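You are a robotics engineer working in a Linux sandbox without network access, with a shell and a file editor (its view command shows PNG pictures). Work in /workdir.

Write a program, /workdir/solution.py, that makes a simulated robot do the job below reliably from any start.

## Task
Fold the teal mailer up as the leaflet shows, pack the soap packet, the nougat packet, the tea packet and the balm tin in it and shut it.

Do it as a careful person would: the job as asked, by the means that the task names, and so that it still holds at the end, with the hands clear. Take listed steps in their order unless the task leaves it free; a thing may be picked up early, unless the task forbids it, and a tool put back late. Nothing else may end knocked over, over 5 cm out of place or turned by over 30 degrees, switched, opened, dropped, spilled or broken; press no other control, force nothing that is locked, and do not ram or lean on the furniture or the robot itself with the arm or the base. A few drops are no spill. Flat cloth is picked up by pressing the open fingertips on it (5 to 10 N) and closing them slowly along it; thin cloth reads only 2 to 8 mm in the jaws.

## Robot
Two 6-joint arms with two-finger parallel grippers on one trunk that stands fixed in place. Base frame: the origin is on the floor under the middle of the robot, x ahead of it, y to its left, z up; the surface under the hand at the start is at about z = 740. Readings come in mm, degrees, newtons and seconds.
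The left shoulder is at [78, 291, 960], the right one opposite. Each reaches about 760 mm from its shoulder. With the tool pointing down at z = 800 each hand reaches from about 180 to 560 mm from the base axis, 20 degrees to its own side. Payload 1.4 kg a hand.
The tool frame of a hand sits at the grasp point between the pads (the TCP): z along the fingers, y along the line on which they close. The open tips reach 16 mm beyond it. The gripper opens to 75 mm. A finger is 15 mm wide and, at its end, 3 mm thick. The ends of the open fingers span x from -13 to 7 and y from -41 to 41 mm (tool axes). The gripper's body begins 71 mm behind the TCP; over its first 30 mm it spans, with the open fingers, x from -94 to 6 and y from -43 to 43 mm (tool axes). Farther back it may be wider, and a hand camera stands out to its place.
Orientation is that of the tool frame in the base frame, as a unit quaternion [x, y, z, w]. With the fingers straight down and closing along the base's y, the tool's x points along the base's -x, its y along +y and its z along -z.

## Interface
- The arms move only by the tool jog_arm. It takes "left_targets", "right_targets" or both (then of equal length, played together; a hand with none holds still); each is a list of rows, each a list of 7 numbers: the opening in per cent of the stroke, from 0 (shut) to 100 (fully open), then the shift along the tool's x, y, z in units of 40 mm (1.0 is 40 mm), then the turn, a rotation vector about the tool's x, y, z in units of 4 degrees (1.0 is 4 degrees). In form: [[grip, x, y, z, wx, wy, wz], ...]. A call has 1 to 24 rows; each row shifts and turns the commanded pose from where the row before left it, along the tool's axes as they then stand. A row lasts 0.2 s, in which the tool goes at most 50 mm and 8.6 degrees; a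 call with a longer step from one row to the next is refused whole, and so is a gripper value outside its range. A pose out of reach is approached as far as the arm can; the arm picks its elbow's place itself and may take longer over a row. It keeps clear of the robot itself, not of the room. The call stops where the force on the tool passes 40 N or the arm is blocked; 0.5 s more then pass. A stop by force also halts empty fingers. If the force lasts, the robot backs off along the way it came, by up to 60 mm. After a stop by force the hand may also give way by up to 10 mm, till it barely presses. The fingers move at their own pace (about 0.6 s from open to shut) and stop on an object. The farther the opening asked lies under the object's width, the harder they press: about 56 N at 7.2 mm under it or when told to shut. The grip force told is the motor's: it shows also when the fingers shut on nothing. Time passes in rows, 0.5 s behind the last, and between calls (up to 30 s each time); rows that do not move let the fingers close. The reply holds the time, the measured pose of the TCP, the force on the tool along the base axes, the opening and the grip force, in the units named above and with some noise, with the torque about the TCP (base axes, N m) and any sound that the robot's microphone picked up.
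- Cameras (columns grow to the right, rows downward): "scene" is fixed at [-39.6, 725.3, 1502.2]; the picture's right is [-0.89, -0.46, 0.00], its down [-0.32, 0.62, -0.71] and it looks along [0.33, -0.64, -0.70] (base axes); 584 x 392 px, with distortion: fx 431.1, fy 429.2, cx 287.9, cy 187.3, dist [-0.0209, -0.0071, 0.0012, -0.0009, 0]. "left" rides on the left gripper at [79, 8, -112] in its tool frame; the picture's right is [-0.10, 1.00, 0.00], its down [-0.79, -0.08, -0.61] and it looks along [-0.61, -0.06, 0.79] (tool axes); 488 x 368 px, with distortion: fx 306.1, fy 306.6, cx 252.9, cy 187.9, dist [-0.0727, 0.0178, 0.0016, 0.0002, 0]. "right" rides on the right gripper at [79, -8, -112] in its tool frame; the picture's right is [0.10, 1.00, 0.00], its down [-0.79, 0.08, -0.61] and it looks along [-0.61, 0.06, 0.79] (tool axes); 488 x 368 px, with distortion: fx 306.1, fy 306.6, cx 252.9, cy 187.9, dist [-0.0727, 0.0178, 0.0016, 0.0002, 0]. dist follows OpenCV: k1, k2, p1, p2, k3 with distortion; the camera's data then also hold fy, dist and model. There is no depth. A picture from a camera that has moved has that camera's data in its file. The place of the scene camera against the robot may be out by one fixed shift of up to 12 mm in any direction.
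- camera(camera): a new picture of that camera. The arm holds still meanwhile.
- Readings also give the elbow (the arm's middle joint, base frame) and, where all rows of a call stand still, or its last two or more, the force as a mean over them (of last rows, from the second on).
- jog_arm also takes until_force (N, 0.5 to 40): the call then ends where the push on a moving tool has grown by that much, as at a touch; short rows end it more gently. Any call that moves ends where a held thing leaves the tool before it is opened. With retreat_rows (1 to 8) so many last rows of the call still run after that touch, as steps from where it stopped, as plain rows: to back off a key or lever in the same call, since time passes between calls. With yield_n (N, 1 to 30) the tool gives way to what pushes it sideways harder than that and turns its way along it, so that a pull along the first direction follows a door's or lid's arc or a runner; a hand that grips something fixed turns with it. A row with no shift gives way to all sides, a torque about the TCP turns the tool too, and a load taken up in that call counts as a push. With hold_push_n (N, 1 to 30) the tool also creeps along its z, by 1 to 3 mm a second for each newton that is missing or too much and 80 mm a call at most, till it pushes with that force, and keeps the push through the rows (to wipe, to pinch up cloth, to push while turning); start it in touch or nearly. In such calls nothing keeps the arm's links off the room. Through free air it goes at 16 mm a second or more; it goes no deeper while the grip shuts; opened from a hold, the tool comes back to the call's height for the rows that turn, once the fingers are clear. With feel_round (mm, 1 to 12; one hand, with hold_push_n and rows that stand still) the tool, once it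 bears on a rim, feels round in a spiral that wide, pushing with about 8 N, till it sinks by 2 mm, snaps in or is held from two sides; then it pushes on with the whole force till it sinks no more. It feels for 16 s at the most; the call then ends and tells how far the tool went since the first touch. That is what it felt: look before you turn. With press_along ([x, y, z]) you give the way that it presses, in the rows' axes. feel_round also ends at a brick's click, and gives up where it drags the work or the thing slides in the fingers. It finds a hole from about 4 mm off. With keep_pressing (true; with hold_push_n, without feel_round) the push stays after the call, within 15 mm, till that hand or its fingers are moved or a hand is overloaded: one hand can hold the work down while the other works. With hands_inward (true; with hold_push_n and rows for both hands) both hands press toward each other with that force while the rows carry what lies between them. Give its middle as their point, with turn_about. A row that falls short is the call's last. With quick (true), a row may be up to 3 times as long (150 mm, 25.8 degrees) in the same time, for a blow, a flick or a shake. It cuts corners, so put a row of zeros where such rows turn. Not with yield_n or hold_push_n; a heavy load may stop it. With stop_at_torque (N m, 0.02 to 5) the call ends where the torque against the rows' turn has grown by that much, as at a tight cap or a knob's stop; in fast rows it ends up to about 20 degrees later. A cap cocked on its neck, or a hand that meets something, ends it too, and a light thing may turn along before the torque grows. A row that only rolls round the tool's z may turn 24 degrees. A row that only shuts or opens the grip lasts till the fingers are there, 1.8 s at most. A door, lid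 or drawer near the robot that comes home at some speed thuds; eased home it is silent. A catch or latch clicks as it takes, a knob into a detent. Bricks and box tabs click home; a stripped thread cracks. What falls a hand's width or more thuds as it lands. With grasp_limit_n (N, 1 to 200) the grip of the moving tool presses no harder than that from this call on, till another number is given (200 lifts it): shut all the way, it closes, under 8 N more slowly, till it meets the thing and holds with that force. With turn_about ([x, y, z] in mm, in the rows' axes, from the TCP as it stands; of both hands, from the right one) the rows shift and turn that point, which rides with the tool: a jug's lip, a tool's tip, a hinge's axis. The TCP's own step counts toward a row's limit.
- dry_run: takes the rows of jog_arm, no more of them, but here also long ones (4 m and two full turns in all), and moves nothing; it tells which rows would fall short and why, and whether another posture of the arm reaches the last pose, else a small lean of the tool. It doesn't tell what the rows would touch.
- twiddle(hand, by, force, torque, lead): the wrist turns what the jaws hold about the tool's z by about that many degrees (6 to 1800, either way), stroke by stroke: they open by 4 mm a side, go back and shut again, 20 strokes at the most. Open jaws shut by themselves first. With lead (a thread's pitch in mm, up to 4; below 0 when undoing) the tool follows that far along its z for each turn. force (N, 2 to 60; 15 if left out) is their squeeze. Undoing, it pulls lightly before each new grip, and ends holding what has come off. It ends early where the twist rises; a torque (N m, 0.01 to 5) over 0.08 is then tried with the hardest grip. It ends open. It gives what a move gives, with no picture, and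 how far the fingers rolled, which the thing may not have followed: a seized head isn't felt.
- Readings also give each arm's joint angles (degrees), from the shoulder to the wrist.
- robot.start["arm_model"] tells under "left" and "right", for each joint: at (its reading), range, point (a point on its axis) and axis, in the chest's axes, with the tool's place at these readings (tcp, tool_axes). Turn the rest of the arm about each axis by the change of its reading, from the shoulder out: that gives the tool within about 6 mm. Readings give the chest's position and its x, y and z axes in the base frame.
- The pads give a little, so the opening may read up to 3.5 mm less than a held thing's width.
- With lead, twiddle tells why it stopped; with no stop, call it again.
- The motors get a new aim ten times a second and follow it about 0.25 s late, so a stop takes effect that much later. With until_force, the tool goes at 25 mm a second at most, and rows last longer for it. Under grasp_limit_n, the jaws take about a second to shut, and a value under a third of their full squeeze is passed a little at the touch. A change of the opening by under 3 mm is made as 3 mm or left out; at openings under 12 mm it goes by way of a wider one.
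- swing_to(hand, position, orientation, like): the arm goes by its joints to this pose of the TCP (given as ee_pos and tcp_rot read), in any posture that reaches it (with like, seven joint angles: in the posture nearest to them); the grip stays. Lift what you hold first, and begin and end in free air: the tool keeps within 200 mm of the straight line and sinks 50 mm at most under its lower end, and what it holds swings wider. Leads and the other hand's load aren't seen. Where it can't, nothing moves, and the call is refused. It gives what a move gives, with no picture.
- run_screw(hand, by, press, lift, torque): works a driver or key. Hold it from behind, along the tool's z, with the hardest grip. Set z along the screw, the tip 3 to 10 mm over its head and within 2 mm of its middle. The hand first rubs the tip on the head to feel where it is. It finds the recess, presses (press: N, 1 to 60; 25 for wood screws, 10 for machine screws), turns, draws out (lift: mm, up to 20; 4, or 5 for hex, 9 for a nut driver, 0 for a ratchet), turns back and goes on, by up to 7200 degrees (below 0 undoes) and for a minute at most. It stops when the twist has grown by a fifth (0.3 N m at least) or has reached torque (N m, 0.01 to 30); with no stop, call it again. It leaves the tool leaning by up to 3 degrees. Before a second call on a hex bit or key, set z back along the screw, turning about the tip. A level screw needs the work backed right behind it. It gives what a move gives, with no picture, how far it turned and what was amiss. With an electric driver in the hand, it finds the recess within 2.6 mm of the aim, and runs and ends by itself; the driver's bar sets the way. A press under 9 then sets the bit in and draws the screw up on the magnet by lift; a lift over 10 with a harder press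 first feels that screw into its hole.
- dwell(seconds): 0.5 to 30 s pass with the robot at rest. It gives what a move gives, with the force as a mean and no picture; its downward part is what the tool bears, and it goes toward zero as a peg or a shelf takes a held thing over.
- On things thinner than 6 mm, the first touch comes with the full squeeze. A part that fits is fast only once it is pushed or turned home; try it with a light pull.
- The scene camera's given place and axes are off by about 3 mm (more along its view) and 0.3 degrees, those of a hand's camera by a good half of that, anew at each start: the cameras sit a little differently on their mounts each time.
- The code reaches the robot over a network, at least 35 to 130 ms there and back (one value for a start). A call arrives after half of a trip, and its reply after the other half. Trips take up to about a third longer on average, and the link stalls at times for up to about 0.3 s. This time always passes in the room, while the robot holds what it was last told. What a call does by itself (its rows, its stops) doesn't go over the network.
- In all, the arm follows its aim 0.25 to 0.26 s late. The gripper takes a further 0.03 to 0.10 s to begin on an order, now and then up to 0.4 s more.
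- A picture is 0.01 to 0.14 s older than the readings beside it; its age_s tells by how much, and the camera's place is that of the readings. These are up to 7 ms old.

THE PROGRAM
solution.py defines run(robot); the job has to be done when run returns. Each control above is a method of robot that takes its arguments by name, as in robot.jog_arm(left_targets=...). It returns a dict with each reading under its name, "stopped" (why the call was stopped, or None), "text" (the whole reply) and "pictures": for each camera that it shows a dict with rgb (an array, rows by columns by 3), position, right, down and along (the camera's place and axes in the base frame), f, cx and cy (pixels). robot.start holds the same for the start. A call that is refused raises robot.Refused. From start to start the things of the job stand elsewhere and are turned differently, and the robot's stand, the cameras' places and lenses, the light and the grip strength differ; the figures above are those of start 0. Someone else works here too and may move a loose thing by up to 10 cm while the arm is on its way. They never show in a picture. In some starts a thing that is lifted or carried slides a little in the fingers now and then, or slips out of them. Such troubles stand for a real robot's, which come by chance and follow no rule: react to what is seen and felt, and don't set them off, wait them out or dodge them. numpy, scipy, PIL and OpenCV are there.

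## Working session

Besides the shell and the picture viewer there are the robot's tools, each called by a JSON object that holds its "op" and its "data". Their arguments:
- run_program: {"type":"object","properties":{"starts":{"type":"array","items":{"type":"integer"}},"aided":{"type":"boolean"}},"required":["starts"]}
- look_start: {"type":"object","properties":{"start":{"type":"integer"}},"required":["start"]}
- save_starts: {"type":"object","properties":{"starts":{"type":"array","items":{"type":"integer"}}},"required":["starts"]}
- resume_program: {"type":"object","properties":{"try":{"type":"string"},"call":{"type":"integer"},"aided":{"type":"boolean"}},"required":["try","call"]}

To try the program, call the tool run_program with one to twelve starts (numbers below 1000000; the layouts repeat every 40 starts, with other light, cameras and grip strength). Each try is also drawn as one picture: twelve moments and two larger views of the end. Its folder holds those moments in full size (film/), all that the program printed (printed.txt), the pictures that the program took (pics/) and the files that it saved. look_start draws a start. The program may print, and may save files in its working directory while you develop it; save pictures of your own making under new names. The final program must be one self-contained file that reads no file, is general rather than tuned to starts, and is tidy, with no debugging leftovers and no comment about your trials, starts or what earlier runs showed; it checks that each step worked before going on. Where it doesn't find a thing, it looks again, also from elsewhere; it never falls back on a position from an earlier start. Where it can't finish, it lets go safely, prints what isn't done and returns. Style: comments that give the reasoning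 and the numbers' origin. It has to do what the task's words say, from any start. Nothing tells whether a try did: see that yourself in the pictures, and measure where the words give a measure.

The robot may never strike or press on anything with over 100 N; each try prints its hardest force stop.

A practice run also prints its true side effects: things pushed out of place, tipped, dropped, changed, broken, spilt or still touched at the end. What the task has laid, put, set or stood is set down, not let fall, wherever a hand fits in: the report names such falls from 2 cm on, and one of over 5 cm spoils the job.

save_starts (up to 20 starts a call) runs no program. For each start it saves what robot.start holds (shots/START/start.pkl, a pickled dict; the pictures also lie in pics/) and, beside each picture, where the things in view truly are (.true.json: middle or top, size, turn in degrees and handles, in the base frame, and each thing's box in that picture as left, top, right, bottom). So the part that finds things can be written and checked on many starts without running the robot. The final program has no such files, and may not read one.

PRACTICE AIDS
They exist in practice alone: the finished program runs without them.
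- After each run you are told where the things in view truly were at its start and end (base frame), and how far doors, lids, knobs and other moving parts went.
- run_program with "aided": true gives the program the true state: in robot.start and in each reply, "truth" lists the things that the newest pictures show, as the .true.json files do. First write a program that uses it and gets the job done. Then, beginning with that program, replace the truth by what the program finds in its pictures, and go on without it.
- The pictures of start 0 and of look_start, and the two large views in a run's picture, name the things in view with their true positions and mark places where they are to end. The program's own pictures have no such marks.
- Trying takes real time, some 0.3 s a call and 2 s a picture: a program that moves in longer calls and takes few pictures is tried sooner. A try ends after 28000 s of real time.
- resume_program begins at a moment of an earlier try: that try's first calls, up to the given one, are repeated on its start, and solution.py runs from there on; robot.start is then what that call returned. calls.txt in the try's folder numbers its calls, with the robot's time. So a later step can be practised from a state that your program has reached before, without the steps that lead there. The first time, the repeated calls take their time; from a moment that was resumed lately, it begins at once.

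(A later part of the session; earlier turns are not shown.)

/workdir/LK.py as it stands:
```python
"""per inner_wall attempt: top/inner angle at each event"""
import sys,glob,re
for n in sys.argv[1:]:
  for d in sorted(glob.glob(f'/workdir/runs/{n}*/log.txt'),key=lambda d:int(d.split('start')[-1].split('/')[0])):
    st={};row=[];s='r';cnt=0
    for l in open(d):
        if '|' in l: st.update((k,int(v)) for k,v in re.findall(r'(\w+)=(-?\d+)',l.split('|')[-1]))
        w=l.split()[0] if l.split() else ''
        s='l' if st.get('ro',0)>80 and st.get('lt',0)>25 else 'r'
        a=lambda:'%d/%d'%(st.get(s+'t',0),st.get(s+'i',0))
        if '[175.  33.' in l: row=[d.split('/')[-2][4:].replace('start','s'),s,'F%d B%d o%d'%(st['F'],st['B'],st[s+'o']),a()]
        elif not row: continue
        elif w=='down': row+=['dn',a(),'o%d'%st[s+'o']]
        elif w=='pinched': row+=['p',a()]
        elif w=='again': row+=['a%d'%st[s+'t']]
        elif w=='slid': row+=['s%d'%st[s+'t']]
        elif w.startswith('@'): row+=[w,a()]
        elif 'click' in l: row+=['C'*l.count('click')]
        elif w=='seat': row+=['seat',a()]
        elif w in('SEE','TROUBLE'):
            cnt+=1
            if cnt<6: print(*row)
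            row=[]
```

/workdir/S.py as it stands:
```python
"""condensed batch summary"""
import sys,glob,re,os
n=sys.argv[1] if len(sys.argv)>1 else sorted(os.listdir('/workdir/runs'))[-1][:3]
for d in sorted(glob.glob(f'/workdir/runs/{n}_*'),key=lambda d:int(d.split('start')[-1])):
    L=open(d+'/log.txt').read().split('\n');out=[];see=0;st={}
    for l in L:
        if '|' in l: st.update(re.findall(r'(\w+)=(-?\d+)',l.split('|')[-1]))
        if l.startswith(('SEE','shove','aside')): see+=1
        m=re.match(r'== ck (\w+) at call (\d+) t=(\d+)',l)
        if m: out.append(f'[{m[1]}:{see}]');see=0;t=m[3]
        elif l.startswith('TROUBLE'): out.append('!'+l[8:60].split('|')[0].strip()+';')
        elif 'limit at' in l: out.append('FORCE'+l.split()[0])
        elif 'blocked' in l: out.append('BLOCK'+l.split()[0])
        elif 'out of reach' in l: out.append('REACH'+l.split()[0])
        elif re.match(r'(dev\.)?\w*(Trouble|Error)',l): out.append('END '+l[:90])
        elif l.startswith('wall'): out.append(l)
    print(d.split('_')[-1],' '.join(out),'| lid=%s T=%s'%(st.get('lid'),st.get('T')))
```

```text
truly, at the start (base frame, mm): teal mailer middle [314.0, 166.0, 741.0], turned -51.0 degrees; soap packet middle [204.0, 453.0, 751.0], turned -92.0 degrees; teal mailer inside top [317.0, 168.0, 743.0], turned -51.0 degrees; nougat packet middle [289.0, 451.0, 750.0], turned 81.0 degrees; tea packet middle [377.0, -189.0, 751.0], turned 7.0 degrees; balm tin middle [417.0, -291.0, 751.0], turned 146.0 degrees; teal mailer left wall top middle [213.0, 290.0, 741.0], turned to 0.0 degrees (shut 90.0, open 0.0); teal mailer left outer wall middle [233.0, 265.0, 741.0], turned to -0.0 degrees (shut 90.0, open 0.0); teal mailer right front ear middle [325.0, 20.0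, 741.0], turned to -0.0 degrees (shut 90.0, open 0.0); teal mailer left back ear middle [303.0, 312.0, 741.0], turned to 0.0 degrees (shut 90.0, open 0.0); teal mailer left inner wall middle [193.0, 314.0, 741.0], turned to 0.0 degrees (shut 90.0, open 0.0); teal mailer front wall middle [248.0, 112.0, 741.0], turned to 0.0 degrees (shut 90.0, open 0.0); teal mailer left front ear middle [173.0, 205.0, 741.0], turned to -0.0 degrees (shut 90.0, open 0.0); teal mailer right outer wall middle [395.0, 67.0, 741.0], turned to -0.0 degrees (shut 90.0, open 0.0); teal mailer left lid wing middle [377.0, 357.0, 741.0], turned to 0.0 degrees (shut 90.0, open 0.0); teal mailer right wall top middle [415.0, 42.0, 741.0], turned to 0.0 degrees (shut 90.0, open 0.0)
truly, at the end (base frame, mm): teal mailer left wall top middle [464.0, 97.0, 800.0], turned to 84.4 degrees (shut 90.0, open 0.0); teal mailer right wall top middle [460.0, -94.0, 799.0], turned to 93.5 degrees (shut 90.0, open 0.0); teal mailer left lid wing middle [463.0, 84.0, 780.0], turned to 102.2 degrees (shut 90.0, open 0.0); teal mailer left outer wall middle [464.0, 100.0, 771.0], turned to 89.5 degrees (shut 90.0, open 0.0); teal mailer right lid wing middle [460.0, -80.0, 780.0], turned to 103.7 degrees (shut 90.0, open 0.0); teal mailer left inner wall middle [464.0, 93.0, 772.0], turned to 94.9 degrees (shut 90.0, open 0.0); teal mailer right outer wall middle [460.0, -97.0, 771.0], turned to 89.5 degrees (shut 90.0, open 0.0); teal mailer right inner wall middle [460.0, -90.0, 771.0], turned to 85.8 degrees (shut 90.0, open 0.0); teal mailer tuck flap middle [408.0, 2.0, 776.0], turned to 91.8 degrees (shut 90.0, open 0.0); teal mailer front wall middle [405.0, 3.0, 770.0], turned to 89.1 degrees (shut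 90.0, open 0.0); teal mailer lid middle [462.0, 1.0, 800.0], turned to 87.8 degrees (shut 90.0, open 0.0); teal mailer back wall middle [518.0, 0.0, 771.0], turned to 91.3 degrees (shut 90.0, open 0.0)
truly, parts that move: teal mailer left wall top turns from 90 (shut) to 0 (open) degrees: 0 at the start, 0 to 98.2 on the way, 84.4 at the end; teal mailer left outer wall turns from 90 (shut) to 0 (open) degrees: -0 at the start, -0.1 to 90.1 on the way, 89.5 at the end; teal mailer right front ear turns from 90 (shut) to 0 (open) degrees: -0 at the start, -5.1 to 131.3 on the way, 89.5 at the end; teal mailer left back ear turns from 90 (shut) to 0 (open) degrees: 0 at the start, -1 to 162.1 on the way, 89.5 at the end; teal mailer left inner wall turns from 90 (shut) to 0 (open) degrees: 0 at the start, 0 to 109.6 on the way, 94.9 at the end; teal mailer front wall turns from 90 (shut) to 0 (open) degrees: 0 at the start, 0 to 137.2 on the way, 89.1 at the end; teal mailer left front ear turns from 90 (shut) to 0 (open) degrees: -0 at the start, -5.1 to 132.8 on the way, 89.5 at the end; teal mailer right outer wall turns from 90 (shut) to 0 (open) degrees: -0 at the start, -0.1 to 90.3 on the way, 89.5 at the end

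start 84: the program ran to its end; ended at 1732 s after 1045 calls; force stops 0; side effects: none; picture: runs/117_start84/film.png
truly, at the start (base frame, mm): teal mailer middle [462.0, -21.0, 741.0], turned -52.0 degrees; soap packet middle [653.0, 287.0, 751.0], turned 80.0 degrees; teal mailer inside top [466.0, -18.0, 743.0], turned -52.0 degrees; nougat packet middle [416.0, 253.0, 750.0], turned -124.0 degrees; tea packet middle [339.0, -196.0, 751.0], turned 57.0 degrees; balm tin middle [375.0, -375.0, 751.0], turned -1.0 degrees; teal mailer left inner wall middle [345.0, 131.0, 741.0], turned to 0.0 degrees (shut 90.0, open 0.0); teal mailer left wall top middle [365.0, 106.0, 741.0], turned to 0.0 degrees (shut 90.0, open 0.0); teal mailer left outer wall middle [385.0, 80.0, 741.0], turned to -0.0 degrees (shut 90.0, open 0.0); teal mailer left front ear middle [323.0, 23.0, 741.0], turned to -0.0 degrees (shut 90.0, open 0.0); teal mailer left back ear middle [456.0, 126.0, 741.0], turned to 0.0 degrees (shut 90.0, open 0.0); teal mailer front wall middle [395.0, -73.0, 741.0], turned to 0.0 degrees (shut 90.0, open 0.0); teal mailer right front ear middle [469.0, -167.0, 741.0], turned to -0.0 degrees (shut 90.0, open 0.0); teal mailer left lid wing middle [531.0, 169.0, 741.0], turned to 0.0 degrees (shut 90.0, open 0.0); teal mailer back wall middle [530.0, 32.0, 741.0], turned to -0.0 degrees (shut 90.0, open 0.0); teal mailer right outer wall middle [540.0, -122.0, 741.0], turned to -0.0 degrees (shut 90.0, open 0.0)
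truly, at the end (base frame, mm): teal mailer left wall top middle [461.0, 101.0, 800.0], turned to 86.1 degrees (shut 90.0, open 0.0); teal mailer right wall top middle [465.0, -89.0, 799.0], turned to 93.5 degrees (shut 90.0, open 0.0); teal mailer left lid wing middle [461.0, 89.0, 778.0], turned to 102.2 degrees (shut 90.0, open 0.0); teal mailer left outer wall middle [461.0, 105.0, 771.0], turned to 89.5 degrees (shut 90.0, open 0.0); teal mailer left inner wall middle [461.0, 98.0, 771.0], turned to 93.2 degrees (shut 90.0, open 0.0); teal mailer right lid wing middle [464.0, -76.0, 778.0], turned to 102.8 degrees (shut 90.0, open 0.0); teal mailer right outer wall middle [465.0, -92.0, 771.0], turned to 89.5 degrees (shut 90.0, open 0.0); teal mailer right inner wall middle [464.0, -85.0, 771.0], turned to 85.7 degrees (shut 90.0, open 0.0); teal mailer tuck flap middle [409.0, 5.0, 773.0], turned to 90.2 degrees (shut 90.0, open 0.0); teal mailer front wall middle [406.0, 5.0, 770.0], turned to 89.1 degrees (shut 90.0, open 0.0); teal mailer lid middle [463.0, 6.0, 799.0], turned to 89.4 degrees (shut 90.0, open 0.0); teal mailer back wall middle [519.0, 7.0, 771.0], turned to 91.2 degrees (shut 90.0, open 0.0)
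truly, parts that move: teal mailer left inner wall turns from 90 (shut) to 0 (open) degrees: 0 at the start, 0 to 105.4 on the way, 93.2 at the end; teal mailer left wall top turns from 90 (shut) to 0 (open) degrees: 0 at the start, 0 to 98.8 on the way, 86.1 at the end; teal mailer left outer wall turns from 90 (shut) to 0 (open) degrees: -0 at the start, -0.5 to 90.4 on the way, 89.5 at the end; teal mailer left front ear turns from 90 (shut) to 0 (open) degrees: -0 at the start, -20.3 to 135.7 on the way, 89.5 at the end; teal mailer left back ear turns from 90 (shut) to 0 (open) degrees: 0 at the start, -1.1 to 161.9 on the way, 89.5 at the end; teal mailer front wall turns from 90 (shut) to 0 (open) degrees: 0 at the start, -0.1 to 143.6 on the way, 89.1 at the end; teal mailer right front ear turns from 90 (shut) to 0 (open) degrees: -0 at the start, -20.3 to 133.8 on the way, 89.5 at the end; teal mailer left lid wing turns from 90 (shut) to 0 (open) degrees: 0 at the start, -1.5 to 172 on the way, 102.2 at the end

start 85: the program ran to its end; ended at 1732 s after 1031 calls; force stops 0; side effects: none; picture: runs/117_start85/film.png
truly, at the start (base frame, mm): teal mailer middle [451.0, 113.0, 741.0], turned -127.0 degrees; soap packet middle [363.0, 427.0, 751.0], turned 158.0 degrees; teal mailer inside top [454.0, 110.0, 743.0], turned -127.0 degrees; nougat packet middle [375.0, 316.0, 750.0], turned -169.0 degrees; tea packet middle [433.0, -187.0, 751.0], turned -136.0 degrees; balm tin middle [568.0, -321.0, 751.0], turned 52.0 degrees; teal mailer right inner wall middle [335.0, -40.0, 741.0], turned to 0.0 degrees (shut 90.0, open 0.0); teal mailer right wall top middle [355.0, -15.0, 741.0], turned to 0.0 degrees (shut 90.0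, open 0.0); teal mailer front wall middle [383.0, 164.0, 741.0], turned to 0.0 degrees (shut 90.0, open 0.0); teal mailer right outer wall middle [374.0, 11.0, 741.0], turned to -0.0 degrees (shut 90.0, open 0.0); teal mailer right front ear middle [312.0, 68.0, 741.0], turned to -0.0 degrees (shut 90.0, open 0.0); teal mailer left front ear middle [456.0, 259.0, 741.0], turned to -0.0 degrees (shut 90.0, open 0.0); teal mailer right back ear middle [446.0, -34.0, 741.0], turned to 0.0 degrees (shut 90.0, open 0.0); teal mailer left outer wall middle [528.0, 214.0, 741.0], turned to -0.0 degrees (shut 90.0, open 0.0); teal mailer left wall top middle [547.0, 240.0, 741.0], turned to 0.0 degrees (shut 90.0, open 0.0); teal mailer left inner wall middle [567.0, 266.0, 741.0], turned to 0.0 degrees (shut 90.0, open 0.0)
truly, at the end (base frame, mm): teal mailer right wall top middle [456.0, -105.0, 799.0], turned to 93.7 degrees (shut 90.0, open 0.0); teal mailer left wall top middle [484.0, 83.0, 800.0], turned to 86.9 degrees (shut 90.0, open 0.0); teal mailer right outer wall middle [456.0, -109.0, 771.0], turned to 89.5 degrees (shut 90.0, open 0.0); teal mailer right lid wing middle [458.0, -92.0, 778.0], turned to 103.1 degrees (shut 90.0, open 0.0); teal mailer right inner wall middle [457.0, -102.0, 771.0], turned to 85.6 degrees (shut 90.0, open 0.0); teal mailer left lid wing middle [482.0, 71.0, 778.0], turned to 102.2 degrees (shut 90.0, open 0.0); teal mailer left outer wall middle [485.0, 86.0, 771.0], turned to 89.5 degrees (shut 90.0, open 0.0); teal mailer left inner wall middle [483.0, 79.0, 771.0], turned to 92.4 degrees (shut 90.0, open 0.0); teal mailer tuck flap middle [417.0, -3.0, 773.0], turned to 90.3 degrees (shut 90.0, open 0.0); teal mailer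 front wall middle [414.0, -3.0, 770.0], turned to 89.1 degrees (shut 90.0, open 0.0); teal mailer lid middle [471.0, -11.0, 799.0], turned to 89.3 degrees (shut 90.0, open 0.0); teal mailer back wall middle [526.0, -19.0, 771.0], turned to 91.2 degrees (shut 90.0, open 0.0)
truly, parts that move: teal mailer right inner wall turns from 90 (shut) to 0 (open) degrees: 0 at the start, -0.1 to 110.7 on the way, 85.6 at the end; teal mailer right wall top turns from 90 (shut) to 0 (open) degrees: 0 at the start, 0 to 95.1 on the way, 93.7 at the end; teal mailer front wall turns from 90 (shut) to 0 (open) degrees: 0 at the start, 0 to 145.6 on the way, 89.1 at the end; teal mailer right outer wall turns from 90 (shut) to 0 (open) degrees: -0 at the start, -0.1 to 90.4 on the way, 89.5 at the end; teal mailer right front ear turns from 90 (shut) to 0 (open) degrees: -0 at the start, -25.9 to 141.7 on the way, 89.5 at the end; teal mailer left front ear turns from 90 (shut) to 0 (open) degrees: -0 at the start, -25.9 to 151.9 on the way, 89.5 at the end; teal mailer right back ear turns from 90 (shut) to 0 (open) degrees: 0 at the start, -12.1 to 132.3 on the way, 89.5 at the end; teal mailer left outer wall turns from 90 (shut) to 0 (open) degrees: -0 at the start, -0 to 90.4 on the way, 89.5 at the end

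start 86: the program ran to its end; ended at 454 s after 293 calls; force stops 0; side effects: welcome mailer is still touched; welcome mailer front is still touched; picture: runs/117_start86/film.png
truly, at the start (base frame, mm): teal mailer middle [422.0, -94.0, 741.0], turned 67.0 degrees; soap packet middle [245.0, 244.0, 751.0], turned -50.0 degrees; teal mailer inside top [418.0, -92.0, 743.0], turned 67.0 degrees; nougat packet middle [361.0, 147.0, 750.0], turned 171.0 degrees; tea packet middle [600.0, -247.0, 751.0], turned -100.0 degrees; balm tin middle [218.0, -227.0, 751.0], turned -167.0 degrees; teal mailer right lid wing middle [309.0, 73.0, 741.0], turned to 0.0 degrees (shut 90.0, open 0.0); teal mailer left outer wall middle [371.0, -211.0, 741.0], turned to -0.0 degrees (shut 90.0, open 0.0); teal mailer left wall top middle [358.0, -241.0, 741.0], turned to 0.0 degrees (shut 90.0, open 0.0); teal mailer left back ear middle [297.0, -170.0, 741.0], turned to 0.0 degrees (shut 90.0, open 0.0); teal mailer left inner wall middle [345.0, -270.0, 741.0], turned to 0.0 degrees (shut 90.0, open 0.0); teal mailer right back ear middle [392.0, 50.0, 741.0], turned to 0.0 degrees (shut 90.0, open 0.0); teal mailer left front ear middle [451.0, -237.0, 741.0], turned to -0.0 degrees (shut 90.0, open 0.0); teal mailer back wall middle [343.0, -60.0, 741.0], turned to -0.0 degrees (shut 90.0, open 0.0); teal mailer lid middle [266.0, -26.0, 741.0], turned to -0.0 degrees (shut 90.0, open 0.0); teal mailer left lid wing middle [222.0, -125.0, 741.0], turned to 0.0 degrees (shut 90.0, open 0.0)
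truly, at the end (base frame, mm): teal mailer middle [383.0, -47.0, 741.0], turned 6.0 degrees; soap packet middle [386.0, 463.0, 751.0], turned -62.0 degrees; teal mailer inside top [383.0, -43.0, 743.0], turned 6.0 degrees; nougat packet middle [492.0, 465.0, 750.0], turned -159.0 degrees; tea packet middle [390.0, -455.0, 751.0], turned -119.0 degrees; balm tin middle [500.0, -468.0, 751.0], turned -98.0 degrees; teal mailer front wall middle [390.0, -115.0, 768.0], turned to 66.0 degrees (shut 90.0, open 0.0); teal mailer right front ear middle [509.0, -103.0, 767.0], turned to 0.0 degrees (shut 90.0, open 0.0); teal mailer right outer wall middle [510.0, -35.0, 742.0], turned to 0.3 degrees (shut 90.0, open 0.0); teal mailer right wall top middle [542.0, -32.0, 742.0], turned to -0.0 degrees (shut 90.0, open 0.0); teal mailer back wall middle [375.0, 38.0, 742.0], turned to 0.0 degrees (shut 90.0, open 0.0); teal mailer right inner wall middle [574.0, -29.0, 742.0], turned to 0.0 degrees (shut 90.0, open 0.0); teal mailer left front ear middle [270.0, -126.0, 767.0], turned to 0.2 degrees (shut 90.0, open 0.0); teal mailer right back ear middle [494.0, 48.0, 742.0], turned to 0.1 degrees (shut 90.0, open 0.0); teal mailer left outer wall middle [256.0, -60.0, 742.0], turned to 0.2 degrees (shut 90.0, open 0.0); teal mailer left wall top middle [224.0, -63.0, 742.0], turned to 0.0 degrees (shut 90.0, open 0.0)
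truly, parts that move: teal mailer right lid wing turns from 90 (shut) to 0 (open) degrees: 0 at the start, 0 to 0 on the way, 0 at the end; teal mailer left outer wall turns from 90 (shut) to 0 (open) degrees: -0 at the start, -0 to 0.2 on the way, 0.2 at the end; teal mailer left wall top turns from 90 (shut) to 0 (open) degrees: 0 at the start, 0 to 0 on the way, 0 at the end; teal mailer left back ear turns from 90 (shut) to 0 (open) degrees: 0 at the start, 0 to 0 on the way, 0 at the end; teal mailer left inner wall turns from 90 (shut) to 0 (open) degrees: 0 at the start, 0 to 0 on the way, 0 at the end; teal mailer right back ear turns from 90 (shut) to 0 (open) degrees: 0 at the start, 0 to 0.1 on the way, 0.1 at the end; teal mailer left front ear turns from 90 (shut) to 0 (open) degrees: -0 at the start, -0 to 0.2 on the way, 0.2 at the end; teal mailer back wall turns from 90 (shut) to 0 (open) degrees: -0 at the start, -0 to -0 on the way, 0 at the end

start 87: the program ran to its end; ended at 1667 s after 1011 calls; force stops 0; side effects: none; picture: runs/117_start87/film.png
truly, at the start (base frame, mm): teal mailer middle [501.0, 51.0, 741.0], turned 84.0 degrees; soap packet middle [486.0, 477.0, 751.0], turned 68.0 degrees; teal mailer inside top [497.0, 51.0, 743.0], turned 84.0 degrees; nougat packet middle [561.0, 369.0, 750.0], turned 100.0 degrees; tea packet middle [421.0, -259.0, 751.0], turned -77.0 degrees; balm tin middle [296.0, -128.0, 751.0], turned 29.0 degrees; teal mailer right lid wing middle [344.0, 178.0, 741.0], turned to 0.0 degrees (shut 90.0, open 0.0); teal mailer right back ear middle [431.0, 179.0, 741.0], turned to 0.0 degrees (shut 90.0, open 0.0); teal mailer left lid wing middle [320.0, -38.0, 741.0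], turned to 0.0 degrees (shut 90.0, open 0.0); teal mailer lid middle [333.0, 70.0, 741.0], turned to -0.0 degrees (shut 90.0, open 0.0); teal mailer tuck flap middle [253.0, 79.0, 741.0], turned to -0.0 degrees (shut 90.0, open 0.0); teal mailer back wall middle [416.0, 60.0, 741.0], turned to -0.0 degrees (shut 90.0, open 0.0); teal mailer left back ear middle [404.0, -59.0, 741.0], turned to 0.0 degrees (shut 90.0, open 0.0); teal mailer right wall top middle [520.0, 210.0, 741.0], turned to 0.0 degrees (shut 90.0, open 0.0); teal mailer right outer wall middle [516.0, 177.0, 741.0], turned to -0.0 degrees (shut 90.0, open 0.0); teal mailer right inner wall middle [523.0, 241.0, 741.0], turned to 0.0 degrees (shut 90.0, open 0.0)
truly, at the end (base frame, mm): teal mailer right wall top middle [469.0, -94.0, 799.0], turned to 93.4 degrees (shut 90.0, open 0.0); teal mailer left wall top middle [475.0, 97.0, 799.0], turned to 91.2 degrees (shut 90.0, open 0.0); teal mailer right lid wing middle [469.0, -80.0, 778.0], turned to 103.6 degrees (shut 90.0, open 0.0); teal mailer right outer wall middle [468.0, -97.0, 771.0], turned to 89.5 degrees (shut 90.0, open 0.0); teal mailer right inner wall middle [469.0, -90.0, 771.0], turned to 85.9 degrees (shut 90.0, open 0.0); teal mailer left lid wing middle [474.0, 84.0, 778.0], turned to 103.2 degrees (shut 90.0, open 0.0); teal mailer left outer wall middle [475.0, 100.0, 771.0], turned to 89.5 degrees (shut 90.0, open 0.0); teal mailer left inner wall middle [475.0, 93.0, 771.0], turned to 88.1 degrees (shut 90.0, open 0.0); teal mailer tuck flap middle [418.0, 3.0, 772.0], turned to 90.1 degrees (shut 90.0, open 0.0); teal mailer front wall middle [415.0, 3.0, 770.0], turned to 89.1 degrees (shut 90.0, open 0.0); teal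 mailer lid middle [472.0, 1.0, 799.0], turned to 89.5 degrees (shut 90.0, open 0.0); teal mailer back wall middle [527.0, 0.0, 771.0], turned to 91.3 degrees (shut 90.0, open 0.0)
truly, parts that move: teal mailer right lid wing turns from 90 (shut) to 0 (open) degrees: 0 at the start, 0 to 172 on the way, 103.6 at the end; teal mailer right back ear turns from 90 (shut) to 0 (open) degrees: 0 at the start, -9.9 to 130.2 on the way, 89.5 at the end; teal mailer left lid wing turns from 90 (shut) to 0 (open) degrees: 0 at the start, -1.3 to 172 on the way, 103.2 at the end; teal mailer lid turns from 90 (shut) to 0 (open) degrees: -0 at the start, -7 to 89.9 on the way, 89.5 at the end; teal mailer tuck flap turns from 90 (shut) to 0 (open) degrees: -0 at the start, -0 to 115.9 on the way, 90.1 at the end; teal mailer back wall turns from 90 (shut) to 0 (open) degrees: -0 at the start, -0 to 139.6 on the way, 91.3 at the end; teal mailer left back ear turns from 90 (shut) to 0 (open) degrees: 0 at the start, -0.9 to 164.7 on the way, 89.5 at the end; teal mailer right wall top turns from 90 (shut) to 0 (open) degrees: 0 at the start, 0 to 96.4 on the way, 93.4 at the end

start 88: the program ran to its end; ended at 628 s after 373 calls; force stops 0; side effects: none; picture: runs/117_start88/film.png
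truly, at the start (base frame, mm): teal mailer middle [376.0, -87.0, 741.0], turned -10.0 degrees; soap packet middle [225.0, 265.0, 751.0], turned -72.0 degrees; teal mailer inside top [376.0, -83.0, 743.0], turned -10.0 degrees; nougat packet middle [215.0, 170.0, 750.0], turned 69.0 degrees; tea packet middle [242.0, -246.0, 751.0], turned 179.0 degrees; balm tin middle [375.0, -298.0, 751.0], turned 119.0 degrees; teal mailer left back ear middle [273.0, 17.0, 741.0], turned to 0.0 degrees (shut 90.0, open 0.0); teal mailer front wall middle [361.0, -171.0, 741.0], turned to 0.0 degrees (shut 90.0, open 0.0); teal mailer left lid wing middle [299.0, 100.0, 741.0], turned to 0.0 degrees (shut 90.0, open 0.0); teal mailer left outer wall middle [250.0, -64.0, 741.0], turned to -0.0 degrees (shut 90.0, open 0.0); teal mailer left wall top middle [218.0, -59.0, 741.0], turned to 0.0 degrees (shut 90.0, open 0.0); teal mailer left front ear middle [243.0, -148.0, 741.0], turned to -0.0 degrees (shut 90.0, open 0.0); teal mailer left inner wall middle [187.0, -53.0, 741.0], turned to 0.0 degrees (shut 90.0, open 0.0); teal mailer back wall middle [391.0, -2.0, 741.0], turned to -0.0 degrees (shut 90.0, open 0.0); teal mailer lid middle [405.0, 80.0, 741.0], turned to -0.0 degrees (shut 90.0, open 0.0); teal mailer right front ear middle [479.0, -190.0, 741.0], turned to -0.0 degrees (shut 90.0, open 0.0)
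truly, at the end (base frame, mm): teal mailer middle [367.0, -92.0, 741.0], turned -2.0 degrees; teal mailer inside top [367.0, -88.0, 743.0], turned -2.0 degrees; nougat packet middle [479.0, 468.0, 750.0], turned 22.0 degrees; tea packet middle [477.0, -466.0, 751.0], turned -112.0 degrees; balm tin middle [374.0, -468.0, 751.0], turned 121.0 degrees; teal mailer tuck flap middle [370.0, -11.0, 931.0], turned to 22.6 degrees (shut 90.0, open 0.0); teal mailer left lid wing middle [262.0, -11.0, 853.0], turned to 0.1 degrees (shut 90.0, open 0.0); teal mailer lid middle [370.0, -15.0, 853.0], turned to 0.8 degrees (shut 90.0, open 0.0); teal mailer left front ear middle [244.0, -170.0, 751.0], turned to 0.0 degrees (shut 90.0, open 0.0); teal mailer front wall middle [363.0, -175.0, 752.0], turned to 20.9 degrees (shut 90.0, open 0.0); teal mailer left outer wall middle [239.0, -87.0, 742.0], turned to 0.0 degrees (shut 90.0, open 0.0); teal mailer right lid wing middle [478.0, -19.0, 853.0], turned to 0.0 degrees (shut 90.0, open 0.0); teal mailer left back ear middle [249.0, -25.0, 769.0], turned to -1.2 degrees (shut 90.0, open 0.0); teal mailer back wall middle [369.0, -30.0, 770.0], turned to 79.2 degrees (shut 90.0, open 0.0); teal mailer left wall top middle [207.0, -86.0, 742.0], turned to 0.0 degrees (shut 90.0, open 0.0); teal mailer left inner wall middle [175.0, -84.0, 742.0], turned to -0.0 degrees (shut 90.0, open 0.0)
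truly, parts that move: teal mailer left back ear turns from 90 (shut) to 0 (open) degrees: 0 at the start, -3.5 to 0 on the way, -1.2 at the end; teal mailer front wall turns from 90 (shut) to 0 (open) degrees: 0 at the start, 0 to 46.9 on the way, 20.9 at the end; teal mailer left lid wing turns from 90 (shut) to 0 (open) degrees: 0 at the start, 0 to 0.1 on the way, 0.1 at the end; teal mailer left outer wall turns from 90 (shut) to 0 (open) degrees: -0 at the start, -0 to 0.1 on the way, 0 at the end; teal mailer left wall top turns from 90 (shut) to 0 (open) degrees: 0 at the start, 0 to 0 on the way, 0 at the end; teal mailer left front ear turns from 90 (shut) to 0 (open) degrees: -0 at the start, -0 to -0 on the way, 0 at the end; teal mailer left inner wall turns from 90 (shut) to 0 (open) degrees: 0 at the start, 0 to 0 on the way, -0 at the end; teal mailer back wall turns from 90 (shut) to 0 (open) degrees: -0 at the start, -0 to 136.6 on the way, 79.2 at the end

start 89: the program ran to its end; ended at 1719 s after 990 calls; force stops 0; side effects: none; picture: runs/117_start89/film.png
truly, at the start (base frame, mm): teal mailer middle [437.0, -33.0, 741.0], turned 172.0 degrees; soap packet middle [334.0, 243.0, 751.0], turned -110.0 degrees; teal mailer inside top [436.0, -37.0, 743.0], turned 172.0 degrees; nougat packet middle [239.0, 145.0, 750.0], turned 124.0 degrees; tea packet middle [340.0, -400.0, 751.0], turned 10.0 degrees; balm tin middle [507.0, -381.0, 751.0], turned 95.0 degrees; teal mailer right front ear middle [331.0, 68.0, 741.0], turned to -0.0 degrees (shut 90.0, open 0.0); teal mailer right lid wing middle [305.0, -186.0, 741.0], turned to 0.0 degrees (shut 90.0, open 0.0); teal mailer lid middle [412.0, -201.0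, 741.0], turned to -0.0 degrees (shut 90.0, open 0.0); teal mailer tuck flap middle [400.0, -280.0, 741.0], turned to -0.0 degrees (shut 90.0, open 0.0); teal mailer right outer wall middle [311.0, -14.0, 741.0], turned to -0.0 degrees (shut 90.0, open 0.0); teal mailer right wall top middle [279.0, -10.0, 741.0], turned to 0.0 degrees (shut 90.0, open 0.0); teal mailer right inner wall middle [247.0, -5.0, 741.0], turned to 0.0 degrees (shut 90.0, open 0.0); teal mailer right back ear middle [306.0, -99.0, 741.0], turned to 0.0 degrees (shut 90.0, open 0.0); teal mailer front wall middle [449.0, 51.0, 741.0], turned to 0.0 degrees (shut 90.0, open 0.0); teal mailer back wall middle [424.0, -118.0, 741.0], turned to -0.0 degrees (shut 90.0, open 0.0)
truly, at the end (base frame, mm): teal mailer right wall top middle [463.0, -91.0, 799.0], turned to 93.4 degrees (shut 90.0, open 0.0); teal mailer left wall top middle [474.0, 99.0, 800.0], turned to 89.5 degrees (shut 90.0, open 0.0); teal mailer right lid wing middle [463.0, -78.0, 778.0], turned to 102.9 degrees (shut 90.0, open 0.0); teal mailer right outer wall middle [463.0, -95.0, 771.0], turned to 89.5 degrees (shut 90.0, open 0.0); teal mailer right inner wall middle [463.0, -87.0, 771.0], turned to 85.9 degrees (shut 90.0, open 0.0); teal mailer left lid wing middle [473.0, 86.0, 778.0], turned to 102.3 degrees (shut 90.0, open 0.0); teal mailer left outer wall middle [474.0, 102.0, 771.0], turned to 89.5 degrees (shut 90.0, open 0.0); teal mailer left inner wall middle [473.0, 95.0, 771.0], turned to 89.8 degrees (shut 90.0, open 0.0); teal mailer tuck flap middle [414.0, 7.0, 773.0], turned to 90.2 degrees (shut 90.0, open 0.0); teal mailer front wall middle [411.0, 7.0, 770.0], turned to 89.1 degrees (shut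 90.0, open 0.0); teal mailer lid middle [468.0, 4.0, 799.0], turned to 89.4 degrees (shut 90.0, open 0.0); teal mailer back wall middle [524.0, 1.0, 771.0], turned to 91.2 degrees (shut 90.0, open 0.0)
truly, parts that move: teal mailer right front ear turns from 90 (shut) to 0 (open) degrees: -0 at the start, -14 to 135.6 on the way, 89.5 at the end; teal mailer right lid wing turns from 90 (shut) to 0 (open) degrees: 0 at the start, 0 to 172 on the way, 102.9 at the end; teal mailer lid turns from 90 (shut) to 0 (open) degrees: -0 at the start, -5.3 to 90.3 on the way, 89.4 at the end; teal mailer tuck flap turns from 90 (shut) to 0 (open) degrees: -0 at the start, -0.1 to 115.9 on the way, 90.2 at the end; teal mailer right outer wall turns from 90 (shut) to 0 (open) degrees: -0 at the start, -0.1 to 90.4 on the way, 89.5 at the end; teal mailer right wall top turns from 90 (shut) to 0 (open) degrees: 0 at the start, 0 to 94.9 on the way, 93.4 at the end; teal mailer right inner wall turns from 90 (shut) to 0 (open) degrees: 0 at the start, 0 to 106.7 on the way, 85.9 at the end; teal mailer right back ear turns from 90 (shut) to 0 (open) degrees: 0 at the start, -6 to 129.4 on the way, 89.5 at the end

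start 90: the program ran to its end; ended at 1626 s after 981 calls; force stops 0; side effects: none; picture: runs/117_start90/film.png
truly, at the start (base frame, mm): teal mailer middle [303.0, -163.0, 741.0], turned -14.0 degrees; soap packet middle [193.0, 130.0, 751.0], turned 75.0 degrees; teal mailer inside top [304.0, -159.0, 743.0], turned -14.0 degrees; nougat packet middle [292.0, 197.0, 750.0], turned 173.0 degrees; tea packet middle [235.0, -547.0, 751.0], turned -50.0 degrees; balm tin middle [464.0, -474.0, 751.0], turned 91.0 degrees; teal mailer left lid wing middle [240.0, 29.0, 741.0], turned to 0.0 degrees (shut 90.0, open 0.0); teal mailer left back ear middle [207.0, -52.0, 741.0], turned to 0.0 degrees (shut 90.0, open 0.0); teal mailer lid middle [344.0, 2.0, 741.0], turned to -0.0 degrees (shut 90.0, open 0.0); teal mailer back wall middle [324.0, -79.0, 741.0], turned to -0.0 degrees (shut 90.0, open 0.0); teal mailer tuck flap middle [364.0, 80.0, 741.0], turned to -0.0 degrees (shut 90.0, open 0.0); teal mailer left outer wall middle [180.0, -132.0, 741.0], turned to -0.0 degrees (shut 90.0, open 0.0); teal mailer right lid wing middle [450.0, -24.0, 741.0], turned to 0.0 degrees (shut 90.0, open 0.0); teal mailer right back ear middle [440.0, -110.0, 741.0], turned to 0.0 degrees (shut 90.0, open 0.0); teal mailer right front ear middle [399.0, -273.0, 741.0], turned to -0.0 degrees (shut 90.0, open 0.0); teal mailer front wall middle [283.0, -245.0, 741.0], turned to 0.0 degrees (shut 90.0, open 0.0)
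truly, at the end (base frame, mm): teal mailer left wall top middle [464.0, 96.0, 800.0], turned to 86.5 degrees (shut 90.0, open 0.0); teal mailer right wall top middle [455.0, -94.0, 799.0], turned to 93.4 degrees (shut 90.0, open 0.0); teal mailer left lid wing middle [463.0, 83.0, 779.0], turned to 102.2 degrees (shut 90.0, open 0.0); teal mailer left outer wall middle [464.0, 99.0, 771.0], turned to 89.5 degrees (shut 90.0, open 0.0); teal mailer right lid wing middle [455.0, -81.0, 779.0], turned to 103.6 degrees (shut 90.0, open 0.0); teal mailer left inner wall middle [464.0, 92.0, 771.0], turned to 92.8 degrees (shut 90.0, open 0.0); teal mailer right outer wall middle [455.0, -98.0, 771.0], turned to 89.5 degrees (shut 90.0, open 0.0); teal mailer right inner wall middle [455.0, -90.0, 771.0], turned to 85.9 degrees (shut 90.0, open 0.0); teal mailer tuck flap middle [406.0, 3.0, 774.0], turned to 90.8 degrees (shut 90.0, open 0.0); teal mailer front wall middle [403.0, 3.0, 770.0], turned to 89.1 degrees (shut 90.0, open 0.0); teal mailer lid middle [460.0, 1.0, 799.0], turned to 88.8 degrees (shut 90.0, open 0.0); teal mailer back wall middle [515.0, -2.0, 771.0], turned to 91.2 degrees (shut 90.0, open 0.0)
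truly, parts that move: teal mailer left lid wing turns from 90 (shut) to 0 (open) degrees: 0 at the start, -0.8 to 172 on the way, 102.2 at the end; teal mailer left back ear turns from 90 (shut) to 0 (open) degrees: 0 at the start, -1.1 to 162.4 on the way, 89.5 at the end; teal mailer lid turns from 90 (shut) to 0 (open) degrees: -0 at the start, -7.5 to 89.6 on the way, 88.8 at the end; teal mailer back wall turns from 90 (shut) to 0 (open) degrees: -0 at the start, -0 to 136.8 on the way, 91.2 at the end; teal mailer tuck flap turns from 90 (shut) to 0 (open) degrees: -0 at the start, -0 to 116 on the way, 90.8 at the end; teal mailer left outer wall turns from 90 (shut) to 0 (open) degrees: -0 at the start, -0.1 to 90.4 on the way, 89.5 at the end; teal mailer right lid wing turns from 90 (shut) to 0 (open) degrees: 0 at the start, -0.1 to 172 on the way, 103.6 at the end; teal mailer right back ear turns from 90 (shut) to 0 (open) degrees: 0 at the start, -4.2 to 129.1 on the way, 89.5 at the end

start 91: the program ran to its end; ended at 1719 s after 1038 calls; force stops 0; side effects: none; picture: runs/117_start91/film.png
truly, at the start (base frame, mm): teal mailer middle [408.0, 15.0, 741.0], turned -169.0 degrees; soap packet middle [311.0, 223.0, 751.0], turned 16.0 degrees; teal mailer inside top [409.0, 11.0, 743.0], turned -169.0 degrees; nougat packet middle [434.0, 221.0, 750.0], turned 96.0 degrees; tea packet middle [304.0, -332.0, 751.0], turned -11.0 degrees; balm tin middle [568.0, -292.0, 751.0], turned 71.0 degrees; teal mailer right lid wing middle [335.0, -173.0, 741.0], turned to 0.0 degrees (shut 90.0, open 0.0); teal mailer right front ear middle [275.0, 75.0, 741.0], turned to -0.0 degrees (shut 90.0, open 0.0); teal mailer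 front wall middle [392.0, 99.0, 741.0], turned to 0.0 degrees (shut 90.0, open 0.0); teal mailer right outer wall middle [283.0, -9.0, 741.0], turned to -0.0 degrees (shut 90.0, open 0.0); teal mailer lid middle [441.0, -151.0, 741.0], turned to -0.0 degrees (shut 90.0, open 0.0); teal mailer right back ear middle [307.0, -90.0, 741.0], turned to 0.0 degrees (shut 90.0, open 0.0); teal mailer tuck flap middle [457.0, -230.0, 741.0], turned to -0.0 degrees (shut 90.0, open 0.0); teal mailer right wall top middle [252.0, -16.0, 741.0], turned to 0.0 degrees (shut 90.0, open 0.0); teal mailer right inner wall middle [220.0, -22.0, 741.0], turned to 0.0 degrees (shut 90.0, open 0.0); teal mailer back wall middle [425.0, -69.0, 741.0], turned to -0.0 degrees (shut 90.0, open 0.0)
truly, at the end (base frame, mm): teal mailer right wall top middle [450.0, -97.0, 799.0], turned to 92.3 degrees (shut 90.0, open 0.0); teal mailer left wall top middle [469.0, 93.0, 800.0], turned to 88.6 degrees (shut 90.0, open 0.0); teal mailer right outer wall middle [450.0, -100.0, 771.0], turned to 89.5 degrees (shut 90.0, open 0.0); teal mailer right lid wing middle [451.0, -84.0, 778.0], turned to 103.2 degrees (shut 90.0, open 0.0); teal mailer right inner wall middle [450.0, -93.0, 771.0], turned to 87.0 degrees (shut 90.0, open 0.0); teal mailer left lid wing middle [467.0, 80.0, 778.0], turned to 102.4 degrees (shut 90.0, open 0.0); teal mailer left outer wall middle [469.0, 96.0, 771.0], turned to 89.5 degrees (shut 90.0, open 0.0); teal mailer left inner wall middle [468.0, 89.0, 771.0], turned to 90.7 degrees (shut 90.0, open 0.0); teal mailer front wall middle [403.0, 3.0, 770.0], turned to 89.1 degrees (shut 90.0, open 0.0); teal mailer tuck flap middle [406.0, 3.0, 772.0], turned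 to 89.7 degrees (shut 90.0, open 0.0); teal mailer lid middle [460.0, -2.0, 798.0], turned to 89.9 degrees (shut 90.0, open 0.0); teal mailer back wall middle [515.0, -8.0, 771.0], turned to 91.3 degrees (shut 90.0, open 0.0)
truly, parts that move: teal mailer right lid wing turns from 90 (shut) to 0 (open) degrees: 0 at the start, 0 to 172 on the way, 103.2 at the end; teal mailer right front ear turns from 90 (shut) to 0 (open) degrees: -0 at the start, -2.4 to 135.1 on the way, 89.5 at the end; teal mailer front wall turns from 90 (shut) to 0 (open) degrees: 0 at the start, 0 to 135.7 on the way, 89.1 at the end; teal mailer right outer wall turns from 90 (shut) to 0 (open) degrees: -0 at the start, -0.1 to 90.4 on the way, 89.5 at the end; teal mailer lid turns from 90 (shut) to 0 (open) degrees: -0 at the start, -7.3 to 90.9 on the way, 89.9 at the end; teal mailer right back ear turns from 90 (shut) to 0 (open) degrees: 0 at the start, -1.2 to 129.1 on the way, 89.5 at the end; teal mailer tuck flap turns from 90 (shut) to 0 (open) degrees: -0 at the start, -0 to 115.9 on the way, 89.7 at the end; teal mailer right wall top turns from 90 (shut) to 0 (open) degrees: 0 at the start, 0 to 93.7 on the way, 92.3 at the end
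```

```bash
cd /workdir; cp -r src bak/src_117; python S.py 117 | cut -c1-330; python LK.py 117 | grep ' r ' | cut -c1-120; grep -c rails runs/117_*/log.txt | sed 's/.*start//; s/.log.txt//' | tr '\n' ' '; tail -12 runs/117_start86/log.txt | cut -c1-160; tail -22 runs/117_start88/log.txt | cut -c1-130
```

```text
start80 [1:0] [2:3] [3:2] [4:0] [5:4] [6:1] [7:3] [8:2] [9:2] [10:4] [11:4] [12:2] [13:3] wall 2393 | lid=89 T=90
start81 [1:0] [2:2] [3:2] [4:0] [5:3] [6:1] [7:3] [8:2] [9:2] [10:3] [11:4] [12:2] [13:2] wall 2240 | lid=90 T=89
start82 [1:0] !an arm was stopped on its way; [2:3] [3:3] [4:0] [5:4] [6:1] [7:3] [8:2] [9:2] [10:3] [11:4] [12:2] [13:2] wall 2282 | lid=89 T=91
start83 [1:0] !the jaws missed the tea packet; [2:4] [3:4] [4:0] [5:4] [6:1] [7:3] [8:2] [9:2] [10:3] [11:4] [12:3] [13:2] wall 2444 | lid=88 T=91
start84 [1:0] [2:4] [3:4] [4:0] [5:4] [6:1] [7:3] [8:2] [9:2] [10:3] [11:4] [12:2] [13:3] wall 2358 | lid=90 T=89
start85 [1:0] [2:3] [3:3] [4:0] [5:4] [6:1] [7:3] [8:2] [9:2] [10:3] [11:4] [12:3] [13:2] wall 2418 | lid=90 T=90
start86 [1:0] [2:4] [3:3] [4:0] !the right arm can't reach where it has to go; !the right arm can't reach where it has to go; END dev.Trouble: the right arm can't reach where it has to go wall 475 | lid=None T=None
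start87 [1:0] [2:3] [3:3] [4:0] [5:3] [6:1] [7:3] [8:2] [9:2] [10:3] !a thing slipped from the jaws; [11:5] [12:2] [13:2] wall 2277 | lid=90 T=90
start88 [1:0] [2:4] [3:1] [4:0] END dev.Trouble: the back won't stay folded wall 721 | lid=None T=22
start89 [1:0] [2:4] [3:2] [4:0] [5:4] [6:1] [7:3] [8:2] [9:2] [10:3] [11:4] [12:2] [13:2] wall 2310 | lid=90 T=89
start90 [1:0] [2:2] [3:3] [4:0] [5:3] [6:1] [7:3] [8:2] [9:2] [10:3] [11:4] [12:3] [13:2] wall 2255 | lid=90 T=90
start91 [1:0] !the jaws missed the balm tin; [2:5] [3:2] [4:0] [5:3] [6:1] [7:3] [8:3] [9:2] [10:3] [11:4] [12:3] [13:2] wall 2303 | lid=91 T=89
s80 r F91 B83 o30 49/17 dn 88/75 o89 p 69/111 a71 s71 a71 s75 a75 s77 a77 s77 a77 s79 CC seat 81/98
s81 r F90 B86 o33 49/17 dn 98/62 o89 p 69/111 a72 CC s80 seat 91/90
s82 r F88 B83 o29 45/17 dn 87/74 o89 p 72/108 a74 CC s80 seat 85/94
s83 r F89 B83 o32 46/17 dn 90/69 o90 p 75/105 a77 CC s80 seat 85/94
s84 r F86 B83 o33 48/16 dn 99/59 o90 p 74/106 CC a79 s79 seat 84/96
s85 r F91 B84 o34 52/12 dn 94/66 o90 p 70/111 a70 s70 a70 s70 a70 s72 a72 s74 a74 s76 CC seat 81/98
s87 r F90 B85 o30 48/16 dn 96/63 o90 p 69/111 a76 CC s80 seat 85/94
s89 r F89 B84 o30 49/15 dn 92/68 o89 p 74/107 a76 CC s80 seat 85/94
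s90 r F89 B87 o29 44/18 dn 98/59 o89 p 70/110 a73 CC s80 seat 93/88
s91 r F83 B85 o34 46/15 dn 90/68 o90 p 71/109 a71 CC s80 seat 80/99
80:1 81:1 82:1 83:1 84:1 85:1 86:0 87:1 88:0 89:1 90:1 91:1 TROUBLE the right arm can't reach where it has to go | #293 
, line 284, in persist
    self.withdraw()
    ~~~~~~~~~~~~~^^
  File "/workdir/src/i_things.py", line 307, in withdraw
    rig.play({hand: [rig.aim[hand]] * 4}, {hand: min(rig.gap(hand) + 20, STROKE)}, grasp_limit_n=200)
    ~~~~~~~~^^^^^^^^^^^^^^^^^^^^^^^^^^^^^^^^^^^^^^^^^^^^^^^^^^^^^^^^^^^^^^^^^^^^^^^^^^^^^^^^^^^^^^^^^
  File "/workdir/src/b_arm.py", line 194, in play
    raise Trouble(f"the {hand} arm can't reach where it has to go")
dev.Trouble: the right arm can't reach where it has to go

wall 475
under [ 20.3 263.6   0.5] | #293 
off | #307 
SEE [372. -92.] -2.3 err 6 -0 -0.1 B~68 lid~19 lbe~21 0.92 | #317 
back -23 0 | #317 
under [ 20.1 262.7   1.1] | #321 
off | #335 
SEE [372. -92.] -2.1 err 5 -0 0.3 B~64 lid~25 T~14 lbe~21 lw~8 rw~8 0.93 | #345 
back -23 0 | #345 
under [ 20.7 262.    0.6] | #349 
off | #363 
SEE [372. -93.] -2.1 err 5 -1 0.3 B~66 lid~19 lbe~20 lw~11 rw~11 0.93 | #373 
^^^^^^^^^^^^^^^^^^^^^^^^^^^^^^^^^^^^^^^^^
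  File "/workdir/src/j_job.py", line 83, in fold
    self.persist(f"the {name} won't stay folded", attempt, lambda: self.angles[name] > least,
    ~~~~~~~~~~~~^^^^^^^^^^^^^^^^^^^^^^^^^^^^^^^^^^^^^^^^^^^^^^^^^^^^^^^^^^^^^^^^^^^^^^^^^^^^^
                 lambda: self.see(name), tries)
                 ^^^^^^^^^^^^^^^^^^^^^^^^^^^^^^
  File "/workdir/src/i_things.py", line 287, in persist
    raise Trouble(complaint)
dev.Trouble: the back won't stay folded

wall 721
```

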